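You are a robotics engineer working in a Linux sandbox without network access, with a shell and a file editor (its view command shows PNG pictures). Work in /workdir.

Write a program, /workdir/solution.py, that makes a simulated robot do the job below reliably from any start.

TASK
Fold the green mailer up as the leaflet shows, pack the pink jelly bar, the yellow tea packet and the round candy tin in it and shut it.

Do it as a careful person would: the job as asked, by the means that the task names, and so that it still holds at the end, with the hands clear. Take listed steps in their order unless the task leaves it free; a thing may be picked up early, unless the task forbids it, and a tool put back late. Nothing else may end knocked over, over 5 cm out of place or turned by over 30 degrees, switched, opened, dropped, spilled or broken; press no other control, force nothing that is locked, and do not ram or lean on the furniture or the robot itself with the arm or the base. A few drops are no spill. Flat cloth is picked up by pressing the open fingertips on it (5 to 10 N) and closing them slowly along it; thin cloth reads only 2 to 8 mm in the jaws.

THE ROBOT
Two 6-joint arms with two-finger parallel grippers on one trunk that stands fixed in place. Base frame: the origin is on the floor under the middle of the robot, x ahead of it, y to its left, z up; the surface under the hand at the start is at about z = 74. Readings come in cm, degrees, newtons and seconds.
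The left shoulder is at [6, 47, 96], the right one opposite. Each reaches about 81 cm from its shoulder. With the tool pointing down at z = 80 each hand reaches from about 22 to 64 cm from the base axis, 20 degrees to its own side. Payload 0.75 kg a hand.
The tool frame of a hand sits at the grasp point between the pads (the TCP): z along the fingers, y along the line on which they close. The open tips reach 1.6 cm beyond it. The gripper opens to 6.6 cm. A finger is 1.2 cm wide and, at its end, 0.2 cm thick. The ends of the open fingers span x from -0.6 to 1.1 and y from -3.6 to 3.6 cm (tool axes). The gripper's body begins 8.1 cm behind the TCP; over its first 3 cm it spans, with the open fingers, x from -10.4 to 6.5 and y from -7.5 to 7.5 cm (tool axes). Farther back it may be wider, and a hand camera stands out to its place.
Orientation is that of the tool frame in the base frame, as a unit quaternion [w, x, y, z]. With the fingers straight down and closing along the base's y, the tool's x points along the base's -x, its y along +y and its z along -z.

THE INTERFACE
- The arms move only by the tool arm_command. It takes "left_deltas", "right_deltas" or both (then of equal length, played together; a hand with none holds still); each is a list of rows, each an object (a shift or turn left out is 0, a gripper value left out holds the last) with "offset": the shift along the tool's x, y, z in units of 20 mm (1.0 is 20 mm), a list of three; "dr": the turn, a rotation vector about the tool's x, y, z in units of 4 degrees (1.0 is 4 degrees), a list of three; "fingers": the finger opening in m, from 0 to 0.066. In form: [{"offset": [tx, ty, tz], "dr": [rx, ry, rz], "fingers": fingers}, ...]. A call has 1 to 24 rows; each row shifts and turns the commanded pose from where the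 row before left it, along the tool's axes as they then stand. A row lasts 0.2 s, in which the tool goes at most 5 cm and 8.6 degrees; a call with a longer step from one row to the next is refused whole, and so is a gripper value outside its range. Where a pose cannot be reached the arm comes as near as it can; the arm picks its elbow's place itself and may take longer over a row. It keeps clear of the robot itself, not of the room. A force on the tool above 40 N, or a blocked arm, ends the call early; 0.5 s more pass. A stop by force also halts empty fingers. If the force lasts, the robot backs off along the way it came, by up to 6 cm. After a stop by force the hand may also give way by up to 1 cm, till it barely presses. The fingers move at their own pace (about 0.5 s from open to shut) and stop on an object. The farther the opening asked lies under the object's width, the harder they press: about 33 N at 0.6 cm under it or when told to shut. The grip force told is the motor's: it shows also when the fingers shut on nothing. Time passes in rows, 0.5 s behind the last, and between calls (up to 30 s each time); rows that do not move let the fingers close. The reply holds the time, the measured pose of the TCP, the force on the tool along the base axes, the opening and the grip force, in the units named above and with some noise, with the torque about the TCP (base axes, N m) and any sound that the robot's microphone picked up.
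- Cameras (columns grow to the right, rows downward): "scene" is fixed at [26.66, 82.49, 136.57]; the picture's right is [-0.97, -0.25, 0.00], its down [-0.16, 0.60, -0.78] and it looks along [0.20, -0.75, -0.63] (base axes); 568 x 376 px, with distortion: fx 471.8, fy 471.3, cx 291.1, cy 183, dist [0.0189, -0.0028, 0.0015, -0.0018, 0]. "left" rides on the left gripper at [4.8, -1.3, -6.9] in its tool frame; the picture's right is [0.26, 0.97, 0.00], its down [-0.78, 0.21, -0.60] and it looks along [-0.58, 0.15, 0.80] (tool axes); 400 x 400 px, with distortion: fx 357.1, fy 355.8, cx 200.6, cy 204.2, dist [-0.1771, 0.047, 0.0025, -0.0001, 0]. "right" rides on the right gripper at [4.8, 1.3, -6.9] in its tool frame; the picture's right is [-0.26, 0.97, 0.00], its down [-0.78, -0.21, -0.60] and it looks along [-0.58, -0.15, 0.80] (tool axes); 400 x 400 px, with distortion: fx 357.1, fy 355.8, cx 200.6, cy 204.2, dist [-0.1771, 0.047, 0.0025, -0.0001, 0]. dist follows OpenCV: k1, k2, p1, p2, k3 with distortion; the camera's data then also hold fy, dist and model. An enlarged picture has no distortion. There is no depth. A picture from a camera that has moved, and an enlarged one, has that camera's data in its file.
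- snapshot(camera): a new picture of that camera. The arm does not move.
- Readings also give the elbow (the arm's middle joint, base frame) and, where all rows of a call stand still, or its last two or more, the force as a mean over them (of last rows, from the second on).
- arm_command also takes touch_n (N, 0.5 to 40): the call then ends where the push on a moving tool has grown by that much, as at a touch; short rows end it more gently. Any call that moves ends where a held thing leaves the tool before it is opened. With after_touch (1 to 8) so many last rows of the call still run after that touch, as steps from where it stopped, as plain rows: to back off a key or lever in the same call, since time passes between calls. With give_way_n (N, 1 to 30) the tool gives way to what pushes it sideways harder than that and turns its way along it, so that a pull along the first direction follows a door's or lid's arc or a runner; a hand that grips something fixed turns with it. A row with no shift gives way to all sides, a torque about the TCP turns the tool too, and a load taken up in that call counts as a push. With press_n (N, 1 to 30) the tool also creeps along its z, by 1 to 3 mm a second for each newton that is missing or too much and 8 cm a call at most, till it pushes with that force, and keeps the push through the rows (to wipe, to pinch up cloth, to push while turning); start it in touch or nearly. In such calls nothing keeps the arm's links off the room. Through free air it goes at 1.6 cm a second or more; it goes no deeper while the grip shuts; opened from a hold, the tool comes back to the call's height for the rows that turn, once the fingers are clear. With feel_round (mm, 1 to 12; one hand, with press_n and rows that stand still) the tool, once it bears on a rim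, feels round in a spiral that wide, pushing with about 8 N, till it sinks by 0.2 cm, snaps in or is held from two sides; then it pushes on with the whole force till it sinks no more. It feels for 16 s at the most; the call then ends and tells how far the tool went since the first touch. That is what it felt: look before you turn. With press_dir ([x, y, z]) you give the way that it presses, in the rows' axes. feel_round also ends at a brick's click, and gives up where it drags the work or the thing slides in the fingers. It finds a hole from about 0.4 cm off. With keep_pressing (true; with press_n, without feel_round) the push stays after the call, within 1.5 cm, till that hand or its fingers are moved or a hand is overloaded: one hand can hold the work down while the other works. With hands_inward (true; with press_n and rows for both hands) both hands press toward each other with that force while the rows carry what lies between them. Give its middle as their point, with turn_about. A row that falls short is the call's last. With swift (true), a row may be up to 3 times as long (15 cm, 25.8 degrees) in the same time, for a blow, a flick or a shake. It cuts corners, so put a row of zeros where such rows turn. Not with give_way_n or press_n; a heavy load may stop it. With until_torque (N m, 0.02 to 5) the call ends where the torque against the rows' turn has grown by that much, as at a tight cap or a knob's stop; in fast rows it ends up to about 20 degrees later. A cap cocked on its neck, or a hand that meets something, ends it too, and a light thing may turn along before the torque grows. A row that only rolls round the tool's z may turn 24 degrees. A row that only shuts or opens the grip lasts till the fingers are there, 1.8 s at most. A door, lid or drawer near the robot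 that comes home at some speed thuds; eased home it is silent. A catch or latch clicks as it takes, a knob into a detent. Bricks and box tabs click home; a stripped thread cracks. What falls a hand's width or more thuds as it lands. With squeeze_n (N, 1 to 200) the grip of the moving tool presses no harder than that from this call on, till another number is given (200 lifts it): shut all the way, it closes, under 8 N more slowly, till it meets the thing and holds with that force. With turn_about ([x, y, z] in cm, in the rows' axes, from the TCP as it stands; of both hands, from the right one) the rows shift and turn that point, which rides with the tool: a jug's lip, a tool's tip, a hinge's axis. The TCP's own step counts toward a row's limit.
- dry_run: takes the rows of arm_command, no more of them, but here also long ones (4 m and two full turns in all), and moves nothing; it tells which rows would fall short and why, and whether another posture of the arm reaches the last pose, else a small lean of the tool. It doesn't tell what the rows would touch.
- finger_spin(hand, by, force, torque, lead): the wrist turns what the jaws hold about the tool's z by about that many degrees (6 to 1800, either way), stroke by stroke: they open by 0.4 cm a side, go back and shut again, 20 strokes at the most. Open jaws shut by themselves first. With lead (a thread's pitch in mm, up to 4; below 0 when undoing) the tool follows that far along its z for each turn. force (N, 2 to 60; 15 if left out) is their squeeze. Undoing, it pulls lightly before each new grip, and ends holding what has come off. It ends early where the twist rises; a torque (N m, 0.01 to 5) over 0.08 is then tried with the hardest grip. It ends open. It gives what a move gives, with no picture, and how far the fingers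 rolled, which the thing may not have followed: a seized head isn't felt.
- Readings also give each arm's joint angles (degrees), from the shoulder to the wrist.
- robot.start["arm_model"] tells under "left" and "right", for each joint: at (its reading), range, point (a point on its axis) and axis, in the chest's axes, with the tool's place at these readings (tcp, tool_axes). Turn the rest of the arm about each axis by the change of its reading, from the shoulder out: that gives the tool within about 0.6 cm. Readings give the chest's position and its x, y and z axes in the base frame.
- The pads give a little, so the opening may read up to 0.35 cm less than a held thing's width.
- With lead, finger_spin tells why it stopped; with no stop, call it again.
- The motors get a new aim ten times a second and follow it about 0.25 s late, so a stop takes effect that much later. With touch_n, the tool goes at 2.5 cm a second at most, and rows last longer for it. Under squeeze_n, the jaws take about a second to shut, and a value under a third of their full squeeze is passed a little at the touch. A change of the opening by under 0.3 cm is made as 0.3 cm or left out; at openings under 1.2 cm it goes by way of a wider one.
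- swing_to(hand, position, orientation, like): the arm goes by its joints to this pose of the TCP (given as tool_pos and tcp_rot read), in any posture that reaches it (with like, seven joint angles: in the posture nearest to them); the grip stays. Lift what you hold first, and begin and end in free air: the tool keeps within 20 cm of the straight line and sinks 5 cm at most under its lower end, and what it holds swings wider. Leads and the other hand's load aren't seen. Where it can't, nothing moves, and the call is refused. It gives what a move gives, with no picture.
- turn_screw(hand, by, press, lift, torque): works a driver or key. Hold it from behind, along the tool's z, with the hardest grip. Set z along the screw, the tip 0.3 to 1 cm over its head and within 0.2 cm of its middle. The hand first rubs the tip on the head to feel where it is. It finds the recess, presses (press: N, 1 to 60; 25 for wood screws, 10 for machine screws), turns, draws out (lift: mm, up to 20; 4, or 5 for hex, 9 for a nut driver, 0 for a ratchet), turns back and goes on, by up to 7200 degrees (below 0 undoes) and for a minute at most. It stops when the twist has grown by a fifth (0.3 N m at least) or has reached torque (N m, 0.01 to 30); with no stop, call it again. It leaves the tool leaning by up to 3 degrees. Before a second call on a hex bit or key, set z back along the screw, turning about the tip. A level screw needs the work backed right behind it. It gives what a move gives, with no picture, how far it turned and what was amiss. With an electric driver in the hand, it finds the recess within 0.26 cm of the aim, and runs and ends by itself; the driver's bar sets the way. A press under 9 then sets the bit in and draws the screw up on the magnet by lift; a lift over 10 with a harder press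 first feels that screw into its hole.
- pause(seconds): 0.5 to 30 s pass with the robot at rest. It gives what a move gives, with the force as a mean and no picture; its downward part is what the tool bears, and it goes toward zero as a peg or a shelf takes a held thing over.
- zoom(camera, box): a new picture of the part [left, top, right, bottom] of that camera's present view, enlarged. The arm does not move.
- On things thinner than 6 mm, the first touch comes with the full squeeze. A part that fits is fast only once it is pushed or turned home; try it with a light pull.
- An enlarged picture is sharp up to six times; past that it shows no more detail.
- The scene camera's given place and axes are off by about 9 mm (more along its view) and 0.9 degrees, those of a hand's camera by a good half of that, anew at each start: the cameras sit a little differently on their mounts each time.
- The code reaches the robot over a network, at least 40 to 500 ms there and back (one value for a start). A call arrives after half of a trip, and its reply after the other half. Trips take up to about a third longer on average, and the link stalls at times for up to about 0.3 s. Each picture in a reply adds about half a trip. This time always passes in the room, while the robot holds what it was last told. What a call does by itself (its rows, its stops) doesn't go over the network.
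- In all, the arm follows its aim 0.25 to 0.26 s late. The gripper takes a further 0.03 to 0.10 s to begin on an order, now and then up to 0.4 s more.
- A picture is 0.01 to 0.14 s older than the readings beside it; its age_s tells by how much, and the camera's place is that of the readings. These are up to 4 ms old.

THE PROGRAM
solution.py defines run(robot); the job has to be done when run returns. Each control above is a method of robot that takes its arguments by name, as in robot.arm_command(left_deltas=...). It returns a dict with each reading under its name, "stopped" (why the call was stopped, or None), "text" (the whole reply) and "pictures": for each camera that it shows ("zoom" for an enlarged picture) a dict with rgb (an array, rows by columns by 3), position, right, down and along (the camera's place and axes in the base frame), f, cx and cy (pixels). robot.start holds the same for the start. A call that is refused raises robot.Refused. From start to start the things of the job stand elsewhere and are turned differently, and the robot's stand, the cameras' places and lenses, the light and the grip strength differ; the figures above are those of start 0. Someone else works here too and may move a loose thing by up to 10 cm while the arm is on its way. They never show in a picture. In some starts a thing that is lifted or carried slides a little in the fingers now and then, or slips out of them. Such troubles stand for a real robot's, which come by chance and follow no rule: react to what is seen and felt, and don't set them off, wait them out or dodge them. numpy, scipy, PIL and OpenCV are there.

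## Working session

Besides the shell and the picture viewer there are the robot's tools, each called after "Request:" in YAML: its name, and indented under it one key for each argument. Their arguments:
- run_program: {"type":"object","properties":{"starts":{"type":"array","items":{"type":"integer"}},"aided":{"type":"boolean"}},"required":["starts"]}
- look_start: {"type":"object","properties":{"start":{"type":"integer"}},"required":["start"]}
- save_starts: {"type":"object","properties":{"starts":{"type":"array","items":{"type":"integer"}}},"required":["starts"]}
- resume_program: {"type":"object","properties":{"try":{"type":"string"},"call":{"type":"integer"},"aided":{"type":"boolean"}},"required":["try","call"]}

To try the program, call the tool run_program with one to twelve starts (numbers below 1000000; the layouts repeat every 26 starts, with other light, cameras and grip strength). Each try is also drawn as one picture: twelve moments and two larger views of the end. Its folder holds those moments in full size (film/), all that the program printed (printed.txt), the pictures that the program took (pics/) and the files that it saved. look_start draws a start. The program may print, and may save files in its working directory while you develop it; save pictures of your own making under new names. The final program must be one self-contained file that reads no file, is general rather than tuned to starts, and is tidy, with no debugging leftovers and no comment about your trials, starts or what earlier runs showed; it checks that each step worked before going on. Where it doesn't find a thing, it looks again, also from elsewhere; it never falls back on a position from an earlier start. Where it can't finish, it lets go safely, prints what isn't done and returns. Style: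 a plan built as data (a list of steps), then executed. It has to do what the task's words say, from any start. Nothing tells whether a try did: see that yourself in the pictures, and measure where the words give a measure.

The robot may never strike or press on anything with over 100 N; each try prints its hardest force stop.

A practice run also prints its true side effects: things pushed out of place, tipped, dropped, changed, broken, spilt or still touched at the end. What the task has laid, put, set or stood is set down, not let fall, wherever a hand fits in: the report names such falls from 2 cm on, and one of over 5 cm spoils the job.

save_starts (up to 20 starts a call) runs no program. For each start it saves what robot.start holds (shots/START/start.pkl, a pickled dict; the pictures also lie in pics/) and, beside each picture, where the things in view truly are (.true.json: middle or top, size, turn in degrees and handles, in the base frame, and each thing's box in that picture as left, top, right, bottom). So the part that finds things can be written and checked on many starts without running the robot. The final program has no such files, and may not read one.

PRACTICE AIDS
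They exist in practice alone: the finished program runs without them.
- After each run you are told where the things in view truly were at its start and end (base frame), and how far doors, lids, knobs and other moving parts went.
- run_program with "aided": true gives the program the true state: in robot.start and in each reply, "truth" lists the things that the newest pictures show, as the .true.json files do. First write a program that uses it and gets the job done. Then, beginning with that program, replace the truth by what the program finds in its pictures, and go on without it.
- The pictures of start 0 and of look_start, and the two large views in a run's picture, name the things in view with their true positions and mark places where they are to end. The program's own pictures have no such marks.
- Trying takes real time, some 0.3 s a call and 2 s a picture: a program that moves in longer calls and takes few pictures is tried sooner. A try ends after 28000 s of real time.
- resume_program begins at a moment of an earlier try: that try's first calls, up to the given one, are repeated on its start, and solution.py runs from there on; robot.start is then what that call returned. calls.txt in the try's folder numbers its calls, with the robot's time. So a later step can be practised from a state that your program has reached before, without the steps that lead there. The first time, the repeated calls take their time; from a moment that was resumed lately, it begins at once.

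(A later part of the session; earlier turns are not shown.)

```bash
cd /workdir; wc -l src/*.py; ls; ls runs | tail -25
```

```text
   128 src/arm.py
   312 src/cell.py
   249 src/dev.py
   108 src/look.py
   156 src/model.py
   186 src/motion.py
   328 src/ops.py
   438 src/task.py
   334 src/vision.py
  2239 total
c.sh
cal.pkl
d.sh
devlib.py
f.sh
g.sh
known.pkl
l.sh
lat.py
lg.sh
loc.py
localsim.py
mk.sh
mont.py
old
pics
rect.py
rep.py
runs
s.sh
shots
solution.py
src
start0
t_all.py
t_b.py
t_c3.py
t_c4.py
t_c5.py
t_c6.py
t_c7.py
t_c8.py
t_cal.py
t_cal2.py
t_f1.py
t_f2.py
t_i1.py
t_i2.py
t_i3.py
t_kin.py
t_l1.py
t_l2.py
t_l3.py
t_l4.py
t_lay.py
t_ph.py
t_r3.py
t_r4.py
t_room.py
t_room2.py
t_s1.py
t_s2.py
t_slot.py
t_st.py
t_top.py
t_x.py
tx.sh
v
053_start6
054_start6
055_start6
056_start6
058_start6
059_start0
059_start1
059_start14
059_start17
059_start25
059_start3
059_start7
060_start0
060_start17
060_start6
061_start0
061_start1
061_start14
061_start17
061_start21
061_start22
061_start3
061_start4
061_start6
061_start7
```

```bash
cd /workdir; cat src/model.py src/vision.py
```

```text
# The mailer's frame: origin on the table under the middle of its floor, x toward the lid, y to the left.
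CARD = 0.3


def mirrored(half):
    return half + [(x, -y) for x, y in reversed(half)]


def mailer_panels():
    """name -> (parent, a point of the crease, the direction away from it, outline) in the flat blank."""
    notch = [(-10.95 + np.cos(a), np.sin(a)) for a in np.linspace(np.pi / 2, 0.2, 5)]
    corner = [(23.9 + 2 * np.cos(a), 4.7 + 2 * np.sin(a)) for a in np.linspace(0, np.pi / 2, 6)]
    ear = [(5.35, 8.0), (10.55, 8.0), (10.4, 10.2), (8.95, 12.5), (5.75, 12.5), (5.35, 12.1)]
    wing = [(11.15, 7.2), (20.0, 7.2), (18.3, 11.85), (15.2, 11.85), (13.6, 10.85), (12.3, 9.7), (11.5, 8.5)]
    panels = {
        "floor": (None, (0, 0), (0, 0), mirrored([(5.15, 8.33), (-5.15, 8.33)])),
        "front": ("floor", (-5.15, 0), (-1, 0), mirrored([(-5.15, 8.0), (-10.95, 8.0)] + notch)),
        "back": ("floor", (5.15, 0), (1, 0), mirrored([(10.95, 8.0), (5.15, 8.0)])),
        "lid": ("back", (10.95, 0), (1, 0), mirrored([(20.8, 7.2), (10.95, 7.2)])),
        "flap": ("lid", (20.8, 0), (1, 0), mirrored(corner + [(20.8, 6.7)])),
    }
    for side, s in (("left", 1), ("right", -1)):
        for name, parent, crease, outline in (
                ("front ear", "front", 8.0, [(-x, y) for x, y in ear]),
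                ("back ear", "back", 8.0, ear),
                ("wing", "lid", 7.2, wing),
                ("outer", "floor", 8.33, [(-5.2, 8.33), (5.2, 8.33), (5.2, 14.13), (-5.2, 14.13)]),
                ("top", side + " outer", 14.13, [(-4.8, 14.13), (4.8, 14.13), (4.8, 14.79), (-4.8, 14.79)]),
                ("inner", side + " top", 14.79, [(-4.8, 14.79), (4.8, 14.79), (4.5, 20.44), (-4.5, 20.44)])):
            panels[f"{side} {name}"] = (parent, (0, s * crease), (0, s), [(x, s * y) for x, y in outline])
    return panels


PANELS = mailer_panels()
NAMES = list(PANELS)
SLOTS = [[(x, s * y) for x, y in ((-1.1, 7.44), (1.1, 7.44), (1.1, 7.92), (-1.1, 7.92))] for s in (1, -1)]
GRID, GRID_ORIGIN = 40, np.array([-12.0, -22.0])


def panel_chart():
    """The flat blank as a raster of panel numbers (-1: no card)."""
    chart = np.full((44 * GRID, 40 * GRID), -1, np.int16)
    shapes = [(PANELS[name][3], k) for k, name in enumerate(NAMES)] + [(slot, -1) for slot in SLOTS]
    for outline, number in shapes:
        cv2.fillPoly(chart, [np.round((np.array(outline) - GRID_ORIGIN) * GRID).astype(np.int32)], number)
    return chart


CHART = panel_chart()


def panel_at(xy):
    x, y = (np.clip((xy[..., k] - GRID_ORIGIN[k]) * GRID + 0.5, 0, CHART.shape[1 - k] - 1).astype(int) for k in (0, 1))
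    return CHART[y, x]


def edge_samples(spacing=0.35):
    """Points on the blank's cut edges: panel number, place, outward direction."""
    found = []
    for outline, number in [(PANELS[name][3], k) for k, name in enumerate(NAMES)] + [(slot, 0) for slot in SLOTS]:
        corners = np.array(outline)
        for a, b in zip(corners, np.roll(corners, -1, axis=0)):
            count = int(round(np.linalg.norm(b - a) / spacing))
            for t in (np.arange(count) + 0.5) / max(count, 1):
                point, normal = a + (b - a) * t, unit([b[1] - a[1], a[0] - b[0]])
                for outward in (normal, -normal):
                    if panel_at(point + 0.07 * outward) < 0 and panel_at(point - 0.07 * outward) == number:
                        found.append([number, *point, *outward])
    found = np.array(found)
    return found[:, 0].astype(int), found[:, 1:3], found[:, 3:5]


EDGE_PANEL, EDGE_POINT, EDGE_OUT = edge_samples()


def panel_frames(folds, base=np.eye(4)):
    """For each panel, the transform from the flat blank to its place with these folds (degrees)."""
    frames = {"floor": base}
    for name, (parent, crease, away, _) in PANELS.items():
        if parent:
            R = rot(np.array([away[1], -away[0], 0.0]) * np.radians(folds.get(name, 0.0)))
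            pivot = np.array([*crease, CARD / 2])
            frames[name] = frames[parent] @ frame(R, pivot - R @ pivot)
    return frames


def cast(frames, origin, rays):
    """For each ray: how far (in ray lengths) it goes before it meets card, and whether that is a green face."""
    T = np.array([frames[name] for name in NAMES])
    eye, way = np.einsum("pij,pi->pj", T[:, :3, :3], origin - T[:, :3, 3]), rays @ T[:, :3, :3]
    levels = np.where(eye[:, 2] > CARD / 2, *np.linspace((CARD, 0), (0, CARD), 4).T[..., None])
    t = (levels - eye[:, 2])[..., None] / np.where(np.abs(way[..., 2]) < 1e-6, 1e-6, way[..., 2])
    hit = (t > 0) & (panel_at(eye[:, None, :2] + t[..., None] * way[..., :2]) == np.arange(len(T))[:, None])
    depth = np.where(hit, t, np.inf).min(axis=1)
    return depth.min(axis=0), np.isfinite(depth[0]) & (depth.argmin(axis=0) == 0)


def cuboid(x, y, z):
    return np.array([[a, b, c] for a in x for b in y for c in z], float)


ITEMS = {"jelly bar": (8.0, 3.4, 1.8), "tea packet": (6.6, 4.4, 1.8), "candy tin": (5.0, 5.0, 1.8)}
BOARD = (12.0, 25.0, 0.9)


def block(size):
    return cuboid(*np.outer(size[:2], (-0.5, 0.5)), (0, size[2]))


def slab(size):
    """Points on the top of a block."""
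    return cuboid(*(np.linspace(-side / 2, side / 2, int(side / 0.7) + 2) for side in size[:2]), size[2:])


TIP = np.array([0.25, 0.0, 1.7])


def hand_hulls(hand, opening):
    """The gripper as convex parts (corner points in the tool's frame)."""
    half = opening / 2
    sections = [(TIP[2], (-0.35, 0.85), (0.0, 0.2)), (-3.6, (-2.3, 2.0), (0.4, 2.45)), (-5.3, (-2.9, 2.6), (0.55, 2.55)),
                (-7.0, (-1.9, 1.9), (0.6, 2.55))]
    finger = np.vstack([cuboid(x, (half + y[0], half + y[1]), [z]) for z, x, y in sections])
    side = -1.4 if hand == "left" else 1.4
    return [finger, finger * [1, -1, 1], cuboid((-2, 2), (-7.5, 7.5), (-6.9, -9.5)),
            cuboid((-3.6, 3.3), (-3, 3), (-8.3, -20)), cuboid((2, 6.5), (side - 1.2, side + 1.2), (-6.5, -8.8)),
            np.vstack([cuboid([x], (-2.2, 2.2), [z]) for x, z in ((-10.2, -8.1), (-11.7, -10.6), (-7.5, -13), (-3.6, -12.5), (-6.3, -10))])]


def hull_planes(points):
    return np.unique(ConvexHull(points).equations.round(4), axis=0)


def wire(points, spacing=1.0):
    """Points along the edges of a convex body."""
    edges = {tuple(sorted(pair)) for face in ConvexHull(points).simplices for pair in combinations(face, 2)}
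    return np.vstack([np.linspace(points[a], points[b], int(np.linalg.norm(points[a] - points[b]) / spacing) + 2)
                      for a, b in edges])


@lru_cache(None)
def hand_shape(hand, opening):
    """The gripper's parts as planes, its corners, and points on its edges."""
    hulls = hand_hulls(hand, opening)
    return [hull_planes(hull) for hull in hulls], np.vstack(hulls), np.vstack([wire(hull, 1.5) for hull in hulls])


def card_points(spacing=0.8):
    grid = np.stack(np.meshgrid(np.arange(-11, 26, spacing), np.arange(-21, 21, spacing)), axis=-1).reshape(-1, 2)
    flat = np.vstack([grid, EDGE_POINT[::2] - 0.1 * EDGE_OUT[::2]])
    return {name: np.insert(flat[panel_at(flat) == k], 2, CARD / 2, axis=1) for k, name in enumerate(NAMES)}


CARD_POINTS = card_points()


class View:
    """A picture without lens distortion, with the camera's stated pose and a map of the green card."""

    def __init__(self, picture):
        rgb = np.ascontiguousarray(picture["rgb"])
        self.K = np.array([[picture["f"], 0, picture["cx"]], [0, picture.get("fy", picture["f"]), picture["cy"]], [0, 0, 1]])
        if "dist" in picture:
            rgb = cv2.undistort(rgb, self.K, np.array(picture["dist"], float))
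        self.rgb = rgb
        self.height, self.width = rgb.shape[:2]
        u, _, vt = np.linalg.svd(np.array([picture["right"], picture["down"], picture["along"]], float).T)
        self.stated = frame(u @ vt, picture["position"])
        self.pose = self.stated.copy()
        self.hidden = rgb.max(axis=2) == 0
        self.cast = np.ones(3)
        r, g, b = cv2.GaussianBlur(rgb.astype(np.float32), (0, 0), 0.7).transpose(2, 0, 1)
        excess = np.minimum(g - r, g - (r + b) / 2)
        self.green = (excess > 0.12 * g + 2.5) & (g - b > 0.04 * g)
        core = cv2.erode(self.green.astype(np.uint8), np.ones((3, 3))).astype(np.float32)
        level = cv2.GaussianBlur(excess * core, (0, 0), 3) / (cv2.GaussianBlur(core, (0, 0), 3) + 1e-4)
        self.soft = np.where(level > 4, np.clip(excess / np.maximum(level, 4), 0, 1), 0).astype(np.float32)
        self.dark = cv2.morphologyEx(((g < 80) & ~self.green).astype(np.uint8), cv2.MORPH_OPEN, np.ones((13, 13))) > 0

    def evidence(self):
        """For each pixel: 1 for green card, -1 for anything else, 0 where the robot may hide it."""
        return np.where(self.hidden | self.dark, 0, 2 * self.soft - 1).astype(np.float32)

    def find_cast(self):
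        """The colour that the grey table has in this picture."""
        rgb = self.rgb + 1.0
        grey = ~(self.hidden | self.dark | self.green) & (rgb.min(axis=2) > 0.75 * rgb.max(axis=2)) & (rgb.max(axis=2) < 245)
        return unit(np.median(rgb[grey], axis=0) if grey.sum() > 2000 else np.ones(3))

    def tint(self):
        """Red, green and blue of each pixel, without its brightness and the camera's cast."""
        rgb = (cv2.GaussianBlur(self.rgb.astype(np.float32), (0, 0), 0.7) + 1) / self.cast
        return (rgb / rgb.max(axis=2, keepdims=True)).transpose(2, 0, 1)

    def project(self, points, pose=None):
        local = apply(inverse(self.pose if pose is None else pose), points)
        return local[..., :2] / np.maximum(local[..., 2:], 0.5) * np.diag(self.K)[:2] + self.K[:2, 2]

    def rays(self, pixels):
        flat = (np.asarray(pixels, float) - self.K[:2, 2]) / np.diag(self.K)[:2]
        return np.concatenate([flat, np.ones_like(flat[..., :1])], axis=-1) @ self.pose[:3, :3].T

    def on_level(self, pixels, z):
        rays = self.rays(pixels)
        return self.pose[:3, 3] + rays * ((z - self.pose[2, 3]) / np.minimum(rays[..., 2:], -1e-3))

    def sample(self, image, pixels, outside=0):
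        pixels = np.asarray(pixels, np.float32).reshape(len(pixels), -1, 2)
        return cv2.remap(image.astype(np.float32), pixels[..., 0], pixels[..., 1], cv2.INTER_LINEAR, borderValue=outside)

    def hide(self, hulls, margin):
        """Mark what these convex bodies cover."""
        mask = np.zeros((self.height, self.width), np.uint8)
        for hull in hulls:
            outline = cv2.convexHull(np.clip(self.project(hull), -5000, 5000).astype(np.int32))
            cv2.fillConvexPoly(mask, outline, 1)
        self.hidden = self.hidden | (cv2.distanceTransform(1 - mask, cv2.DIST_L2, 3) <= margin)


def match_edges(view, frames, reach):
    """Pairs the mailer's visible edge points with green borders in the picture, up to reach pixels away.
    Gives their sample numbers, flat places, normals in the picture, found pixels, and the numbers looked for."""
    eye = view.pose[:3, 3]
    T = np.array([frames[name] for name in NAMES])[EDGE_PANEL]
    above = np.einsum("ni,ni->n", T[:, :3, 2], eye - T[:, :3, 3]) > CARD / 2
    flat = np.c_[EDGE_POINT, np.where(above, CARD, 0.0), np.ones(len(T))]
    points = np.einsum("nij,nj->ni", T, flat)[:, :3]
    outward = np.einsum("nij,nj->ni", T[:, :3, :2], EDGE_OUT)
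    pixels = view.project(points)
    along = view.project(points + 0.1 * np.cross(T[:, :3, 2], outward)) - pixels
    normal = along[:, ::-1] * [1, -1] / (np.linalg.norm(along, axis=1, keepdims=True) + 1e-9)
    normal *= np.sign(np.sum(normal * (view.project(points + 0.1 * outward) - pixels), axis=1))[:, None]
    keep = np.flatnonzero((pixels > 4).all(axis=1) & (pixels < [view.width - 5, view.height - 5]).all(axis=1))
    if len(keep):
        probes = pixels[keep, None] + normal[keep, None] * np.array([-2.5, -0.7, 0.9, 2.2])[:, None]
        depth, green = (v.reshape(-1, 4) for v in cast(frames, eye, view.rays(probes).reshape(-1, 3)))
        own = (points[keep] - eye) @ view.pose[:3, 2]
        clear = view.sample(view.hidden, probes).max(axis=1) == 0
        keep = keep[clear & green[:, :2].all(axis=1) & ~green[:, 2:].any(axis=1) & (np.abs(depth[:, 1] - own) < 0.5)]
    if not len(keep):
        return keep, flat[keep], normal[keep], pixels[keep], keep
    steps = np.arange(-reach - 3, reach + 3.01, 0.5)
    trail = pixels[keep, None] + normal[keep, None] * steps[:, None]
    profile = view.sample(view.soft, trail)
    blocked = view.sample(view.hidden | view.dark, trail, 1) > 0
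    fall = (profile[:, :-8] + profile[:, 1:-7] - profile[:, 7:-1] - profile[:, 8:]) / 2
    fall[blocked[:, :-8] | blocked[:, 8:]] = 0
    best = np.argmax(fall * np.exp(-0.5 * (steps[4:-4] / reach) ** 2), axis=1)
    rows = np.arange(len(keep))
    window = profile[rows[:, None], best[:, None] + np.arange(9)]
    drop = np.maximum(window[:, :-1] - window[:, 1:], 0) ** 2
    offset = steps[best] + (drop @ (np.arange(8) * 0.5 + 0.25)) / (drop.sum(axis=1) + 1e-9)
    good = fall[rows, best] > 0.45
    hit = keep[good]
    return hit, flat[hit], normal[hit], pixels[hit] + normal[hit] * offset[good, None], keep


def edge_errors(view, pose, frames, match):
    numbers, flat, normal, found = match[:4]
    T = np.array([frames[name] for name in NAMES])[EDGE_PANEL[numbers]]
    return np.sum((view.project(np.einsum("nij,nj->ni", T, flat)[:, :3], pose) - found) * normal, axis=1)


def refine(values, spread, errors, matcher, reaches):
    """Robust least squares round a prior (values, spread), matching anew for each reach.
    Gives the new values and their covariance."""
    prior, values = np.array(values, float), np.array(values, float)
    information = np.diag(1 / np.array(spread, float) ** 2) if np.ndim(spread) == 1 else np.linalg.inv(spread)
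    nudge = 1e-3 * np.sqrt(np.diag(np.linalg.inv(information)))
    for reach in reaches:
        matches = matcher(values, reach)
        error = errors(values, matches)
        slope = np.array([(errors(values + np.eye(len(values))[k] * nudge[k], matches) - error) / nudge[k]
                          for k in range(len(values))]).T
        step = np.zeros(len(values))
        for scale in np.geomspace(max(reach / 2, 1.0), max(reach / 6, 0.8), 5):
            weight = 1 / (1 + ((error + slope @ step) / scale) ** 2) ** 2 / (2 * scale) ** 2
            normal = slope.T @ (slope * weight[:, None]) + information
            step = -np.linalg.solve(normal, slope.T @ (weight * error) + information @ (values - prior))
        values = values + step
    return values, np.linalg.inv(normal)


def nudged(pose, change):
    """The pose shifted and turned (base axes) about its own origin."""
    return frame(rot(change[3:]) @ pose[:3, :3], pose[:3, 3] + change[:3])


def level_grid(centre, span, step, z=TABLE_Z + CARD):
    """Points of a level square, as rows (y) by columns (x)."""
    ticks = np.arange(-span, span + step / 2, step)
    x, y = np.meshgrid(centre[0] + ticks, centre[1] + ticks)
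    return np.dstack([x, y, np.full_like(x, z)])


def find_blank(views, centre, span, headings, step=0.5):
    """The place of the flat blank that best covers the green in these views, and how much of it (cm2) is seen."""
    grid = level_grid(centre, span + 28, step)
    evidence = np.clip(sum(view.sample(view.evidence(), view.project(grid)) for view in views), -1, 1)
    local = level_grid((0, 0), 28, step)[..., :2]
    best = []
    for heading in headings:
        shape = (panel_at(local @ rz(np.radians(heading))[:2, :2]) >= 0).astype(np.float32)
        _, score, _, corner = cv2.minMaxLoc(cv2.matchTemplate(evidence, shape, cv2.TM_CCORR))
        best.append((score * step ** 2, *(np.array(centre[:2]) - span + step * np.array(corner)), heading))
    return np.array(max(best)[1:]), max(best)[0]


def top_view(views, maps, grid):
    """The sum of one map a view over a grid of points, where the robot doesn't hide them."""
    total = np.zeros(grid.shape[:2], np.float32)
    for view, values in zip(views, maps):
        rays = grid - view.pose[:3, 3]
        free = (rays @ view.pose[:3, 2] > 10) & (grid[..., 0] + rays[..., 0] * 9.5 / rays[..., 2] > 17.5) & (grid[..., 0] > 15)
        total += free * view.sample(values * ~(view.hidden | view.dark), view.project(grid))
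    return total


def survey(views, box, step=0.5):
    """From views of the table round the flat blank: the table's near edge, the leaflet's foot and the board's pose."""
    grid = level_grid((40, 0), 48, step)
    x, y = grid[..., 0], grid[..., 1]
    blank = cv2.dilate((panel_at(apply(inverse(box), grid)[..., :2]) >= 0).astype(np.uint8), np.ones((7, 7))) > 0
    warm = [np.where(r - np.minimum(g, b) > 0.18, 0.5, -0.5) for r, g, b in map(View.tint, views)]
    warm = np.clip(top_view(views, warm, grid), -1, 1)
    floor = warm * ~blank * (np.abs(y - box[1, 3]) < 16) * (x < box[0, 3])
    table_x = x[0, np.argmax(np.cumsum(floor.sum(axis=0) + 1e-3))] + step / 2
    drawn = (top_view(views, [view.green for view in views], grid) > 0.9) & ~blank & (np.abs(y - 12) < 30)
    far = x[blank].max() - 1.5
    leaflet_x = np.min(x[(cv2.erode(drawn.astype(np.uint8), np.ones((3, 3))) > 0) & (x > far - 6)], initial=75) - 3.5
    local, found = level_grid((0, 0), 17, step), []
    for heading in range(0, 180, 3):
        outside = (np.abs(local @ rz(np.radians(heading)))[..., :2] - np.array(BOARD[:2]) / 2).max(axis=2)
        shape = np.where(outside < 0, 1, -1.5 * (outside < 2)).astype(np.float32)
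        _, score, _, corner = cv2.minMaxLoc(cv2.filter2D(warm * (x > table_x), -1, shape) * (x > table_x + 5))
        found.append((score * step ** 2, x[corner[::-1]], y[corner[::-1]], heading))
    if max(found)[0] < 250:
        raise Trouble("the board is not seen")
    return table_x, max(leaflet_x, far), standing(max(found)[1:])


def find_packet(view, name, near, span, level):
    """The pose of the pink or the yellow packet that stands on this level, or None."""
    size = np.array(ITEMS[name])
    r, g, b = view.tint()
    coloured = (r - g > 0.18) & (b - g > -0.05) if name == "jelly bar" else (g - b > 0.34) & (r > 0.97) & (g > 0.72)
    coloured = cv2.morphologyEx(coloured.astype(np.uint8), cv2.MORPH_CLOSE, np.ones((7, 7))) > 0
    evidence = np.where(view.hidden, 0, np.where(coloured, 1, view.dark - 1.0)).astype(np.float32)
    grid, local = level_grid(near, span, 0.3, level + 1.2), level_grid((0, 0), 4.8, 0.3)
    top, found = view.sample(evidence, view.project(grid)), []
    for heading in range(0, 180, 10):
        shape = (np.abs(local @ rz(np.radians(heading)))[..., :2] < size[:2] / 2).all(axis=2).astype(np.float32)
        _, score, _, corner = cv2.minMaxLoc(cv2.filter2D(top, -1, shape / shape.sum(), borderType=cv2.BORDER_CONSTANT))
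        found.append((score, *grid[corner[::-1]][:2], heading))

    def pose(place):
        return frame(rz(np.radians(place[2])), (*place[:2], level))

    def misfit(place):
        outline = cv2.convexHull(np.round(8 * view.project(apply(pose(place), block(size)))).astype(np.int32))
        mask = cv2.fillConvexPoly(np.zeros(evidence.shape, np.uint8), outline, 255, cv2.LINE_AA, 3)
        return -np.vdot(mask.astype(np.float32), evidence)

    score, *place = max(found)
    if score < 0.35:
        return None
    simplex = place + np.vstack([np.zeros(3), np.diag([0.5, 0.5, 8])])
    return pose(minimize(misfit, place, method="Nelder-Mead", options={"initial_simplex": simplex, "maxfev": 90}).x)


def find_tin(view, near, span, level, step=0.1):
    """The pose of the tin that stands on this level, known by the dark ring on its pale lid, or None."""
    grid = level_grid(near, span, step, level + ITEMS["candy tin"][2])
    pixels = view.project(grid)
    light = np.log(cv2.GaussianBlur(view.sample(view.rgb[..., 0], pixels), (0, 0), 0.7) + 5)
    pale = view.sample((view.tint().min(axis=0) > 0.8) & ~view.hidden & ~view.dark, pixels)

    def round_about(image, radius):
        return np.array([cv2.warpAffine(image, np.array([[1, 0, radius / step * np.cos(a)], [0, 1, radius / step * np.sin(a)]]),
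                                        image.shape) for a in np.arange(20) * np.pi / 10])

    contrast = 0.6 * round_about(light, 1.5) + 0.4 * round_about(light, 2.08) - round_about(light, 1.82)
    lettered = cv2.blur(np.abs(light - cv2.blur(light, (7, 7))), (17, 17)) > 0.018
    score = np.sort(contrast * round_about(pale, 1.5) * round_about(pale, 2.2), axis=0)[5:11].mean(axis=0) * lettered
    _, best, _, corner = cv2.minMaxLoc(cv2.GaussianBlur(score, (0, 0), 0.7))
    return frame(p=(*grid[corner[::-1]][:2], level)) if best > 0.03 else None


def find_item(view, name, near, span, level):
    return find_tin(view, near, span, level) if name == "candy tin" else find_packet(view, name, near, span, level)


@lru_cache(None)
def finger_outline(hand):
    """Points on the outline that the open fingers show to the hand's camera (tool frame)."""
    points = []
    for sign, upper, lower, taper, rim, flare in (
            (1, (0.76, 3.3, 1.67), (-0.26, 3.3, 1.72), -0.102, 0.11, (0.206, 0.411, -1)),
            (-1, (0.74, 3.3, 1.7), (-0.27, 3.3, 1.76), -0.214, 0.08, (0.197, 0.448, -1))):
        edges = [np.linspace(upper, lower, 7)[1:-1], lower + np.outer(np.linspace(0.3, 3.5, 8), (taper, 0, -1)),
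                 np.add(upper, (0, rim, 0)) + np.outer(np.linspace(0.3, 2.2, 6), flare)]
        points.append(np.vstack(edges) * [1, sign if hand == "right" else -sign, 1])
    return np.vstack(points)


def find_fingers(views):
    """The fingers stay dark in all views of a hand's camera. Gives each pixel's distance outside them."""
    bright = cv2.GaussianBlur(np.sort([view.rgb.max(axis=2) for view in views], axis=0)[-2], (0, 0), 0.8)
    plain = np.mean([view.green for view in views], axis=0) < 0.3
    dark = plain & (bright < cv2.threshold(bright[plain], 0, 1, cv2.THRESH_OTSU)[0])
    labels = cv2.connectedComponents(cv2.morphologyEx(dark.astype(np.uint8), cv2.MORPH_OPEN, np.ones((5, 5))))[1]
    mask = np.isin(labels, 1 + np.argsort(-np.bincount(labels.ravel())[1:])[:2]).astype(np.uint8)
    distance = cv2.distanceTransform(1 - mask, cv2.DIST_L2, 5) - cv2.distanceTransform(mask, cv2.DIST_L2, 5) + mask - 0.5
    return cv2.GaussianBlur(distance.astype(float), (0, 0), 1)


def finger_errors(view, fingers, change):
    pixels = view.project(finger_outline(view.hand), view.mount @ frame(rot(change[3:]), change[:3]))
    return map_coordinates(fingers, pixels.T[::-1], order=1, cval=1.0)


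MOUNT_SPREAD = np.array([0.35, 0.35, 0.9, 0.006, 0.006, 0.006])


def find_mount(view, fingers):
    """How the camera truly sits on the hand, as far as the fingers' outline tells."""
    def errors(x):
        return np.r_[finger_errors(view, fingers, x * MOUNT_SPREAD), x]

    fits = [least_squares(errors, [0, 0, along, 0, 0, 0], loss="soft_l1") for along in (-2, -1, 0, 1, 2)]
    return min(fits, key=lambda fit: fit.cost).x * MOUNT_SPREAD


def sight_on_blank(view, place):
    """The camera's pose in the flat blank's frame and its covariance, or None where the picture doesn't tell."""
    place, seen = find_blank([view], place, 8, place[2] + np.arange(-14, 15, 2))
    start, frames = inverse(standing(place)) @ view.pose, panel_frames({})
    sight = copy(view)

    def matcher(change, reach):
        sight.pose = nudged(start, change)
        return match_edges(sight, frames, reach)

    change, covariance = refine(np.zeros(6), [2, 2, 1.5, 0.06, 0.06, 0.03], lambda change, match: edge_errors(
        sight, nudged(start, change), frames, match), matcher, [20, 14, 10, 6, 4, 3, 3])
    match = matcher(change, 3)
    good = np.sum(np.abs(edge_errors(sight, sight.pose, frames, match)) < 1.2)
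    return (sight.pose, covariance) if seen > 60 and good > max(40, 0.6 * len(match[4])) else None


def camera_pose(arm, view, errors):
    """Where a hand's camera truly was, given the errors of the six joints and of its mount."""
    return arm.kin.pose(view.joints + errors[:6]) @ view.mount @ frame(rot(errors[9:]), errors[6:9])


def fit_arms(arms, sights, fingers, errors, place):
    """The errors of both arms that explain the fingers' outlines and the sights (view, pose, covariance) of
    one blank. Gives them, the blank's place and each sight's misfit."""
    spread = np.r_[np.tile(np.r_[np.radians([1, 0.6, 0.6, 3, 2, 3]), MOUNT_SPREAD], 2), 5, 5, 10]
    play = np.diag([0.04] * 3 + [0.0012] * 3) ** 2
    whiten = [np.linalg.inv(np.linalg.cholesky(covariance + play)) for _, _, covariance in sights]
    samples = {view.hand: view for view, _, _ in sights}

    def parts(x):
        return dict(zip(HANDS, (x * spread)[:24].reshape(2, 12))), place + (x * spread)[24:]

    def misfits(x):
        errors, place = parts(x)
        cameras = inverse(standing(place)) @ [camera_pose(arms[view.hand], view, errors[view.hand]) for view, _, _ in sights]
        return np.array([scale @ np.r_[camera[:3, 3] - pose[:3, 3], cv2.Rodrigues(camera[:3, :3] @ pose[:3, :3].T)[0][:, 0]]
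                         for camera, (_, pose, _), scale in zip(cameras, sights, whiten)])

    def residuals(x):
        outlines = [finger_errors(view, fingers[hand], parts(x)[0][hand][6:]) / 2 for hand, view in samples.items()]
        return np.concatenate([misfits(x).ravel(), *outlines, x])

    x = least_squares(residuals, np.r_[errors["left"], errors["right"], 0, 0, 0] / spread, loss="soft_l1", f_scale=2, max_nfev=15).x
    return *parts(x), np.sqrt(np.mean(misfits(x) ** 2, axis=1))


def aimed(hand, target, bearing, elevation, distance, spin=0):
    """The tool's pose from which its camera sees a point between the fingertips, looking along this bearing."""
    eye = np.array([4.8, -1.3 if hand == "left" else 1.3, -6.9])
    gaze = unit(TIP - eye)
    x, y, z = tool_axes(0) @ gaze
    R = (rz(np.radians(bearing)) @ ry(np.radians(elevation)) @ rx(np.radians(spin)) @ ry(np.arcsin(z))
         @ rz(-np.arctan2(y, x)) @ tool_axes(0))
    return frame(R, target - R @ (eye + distance * gaze))
```

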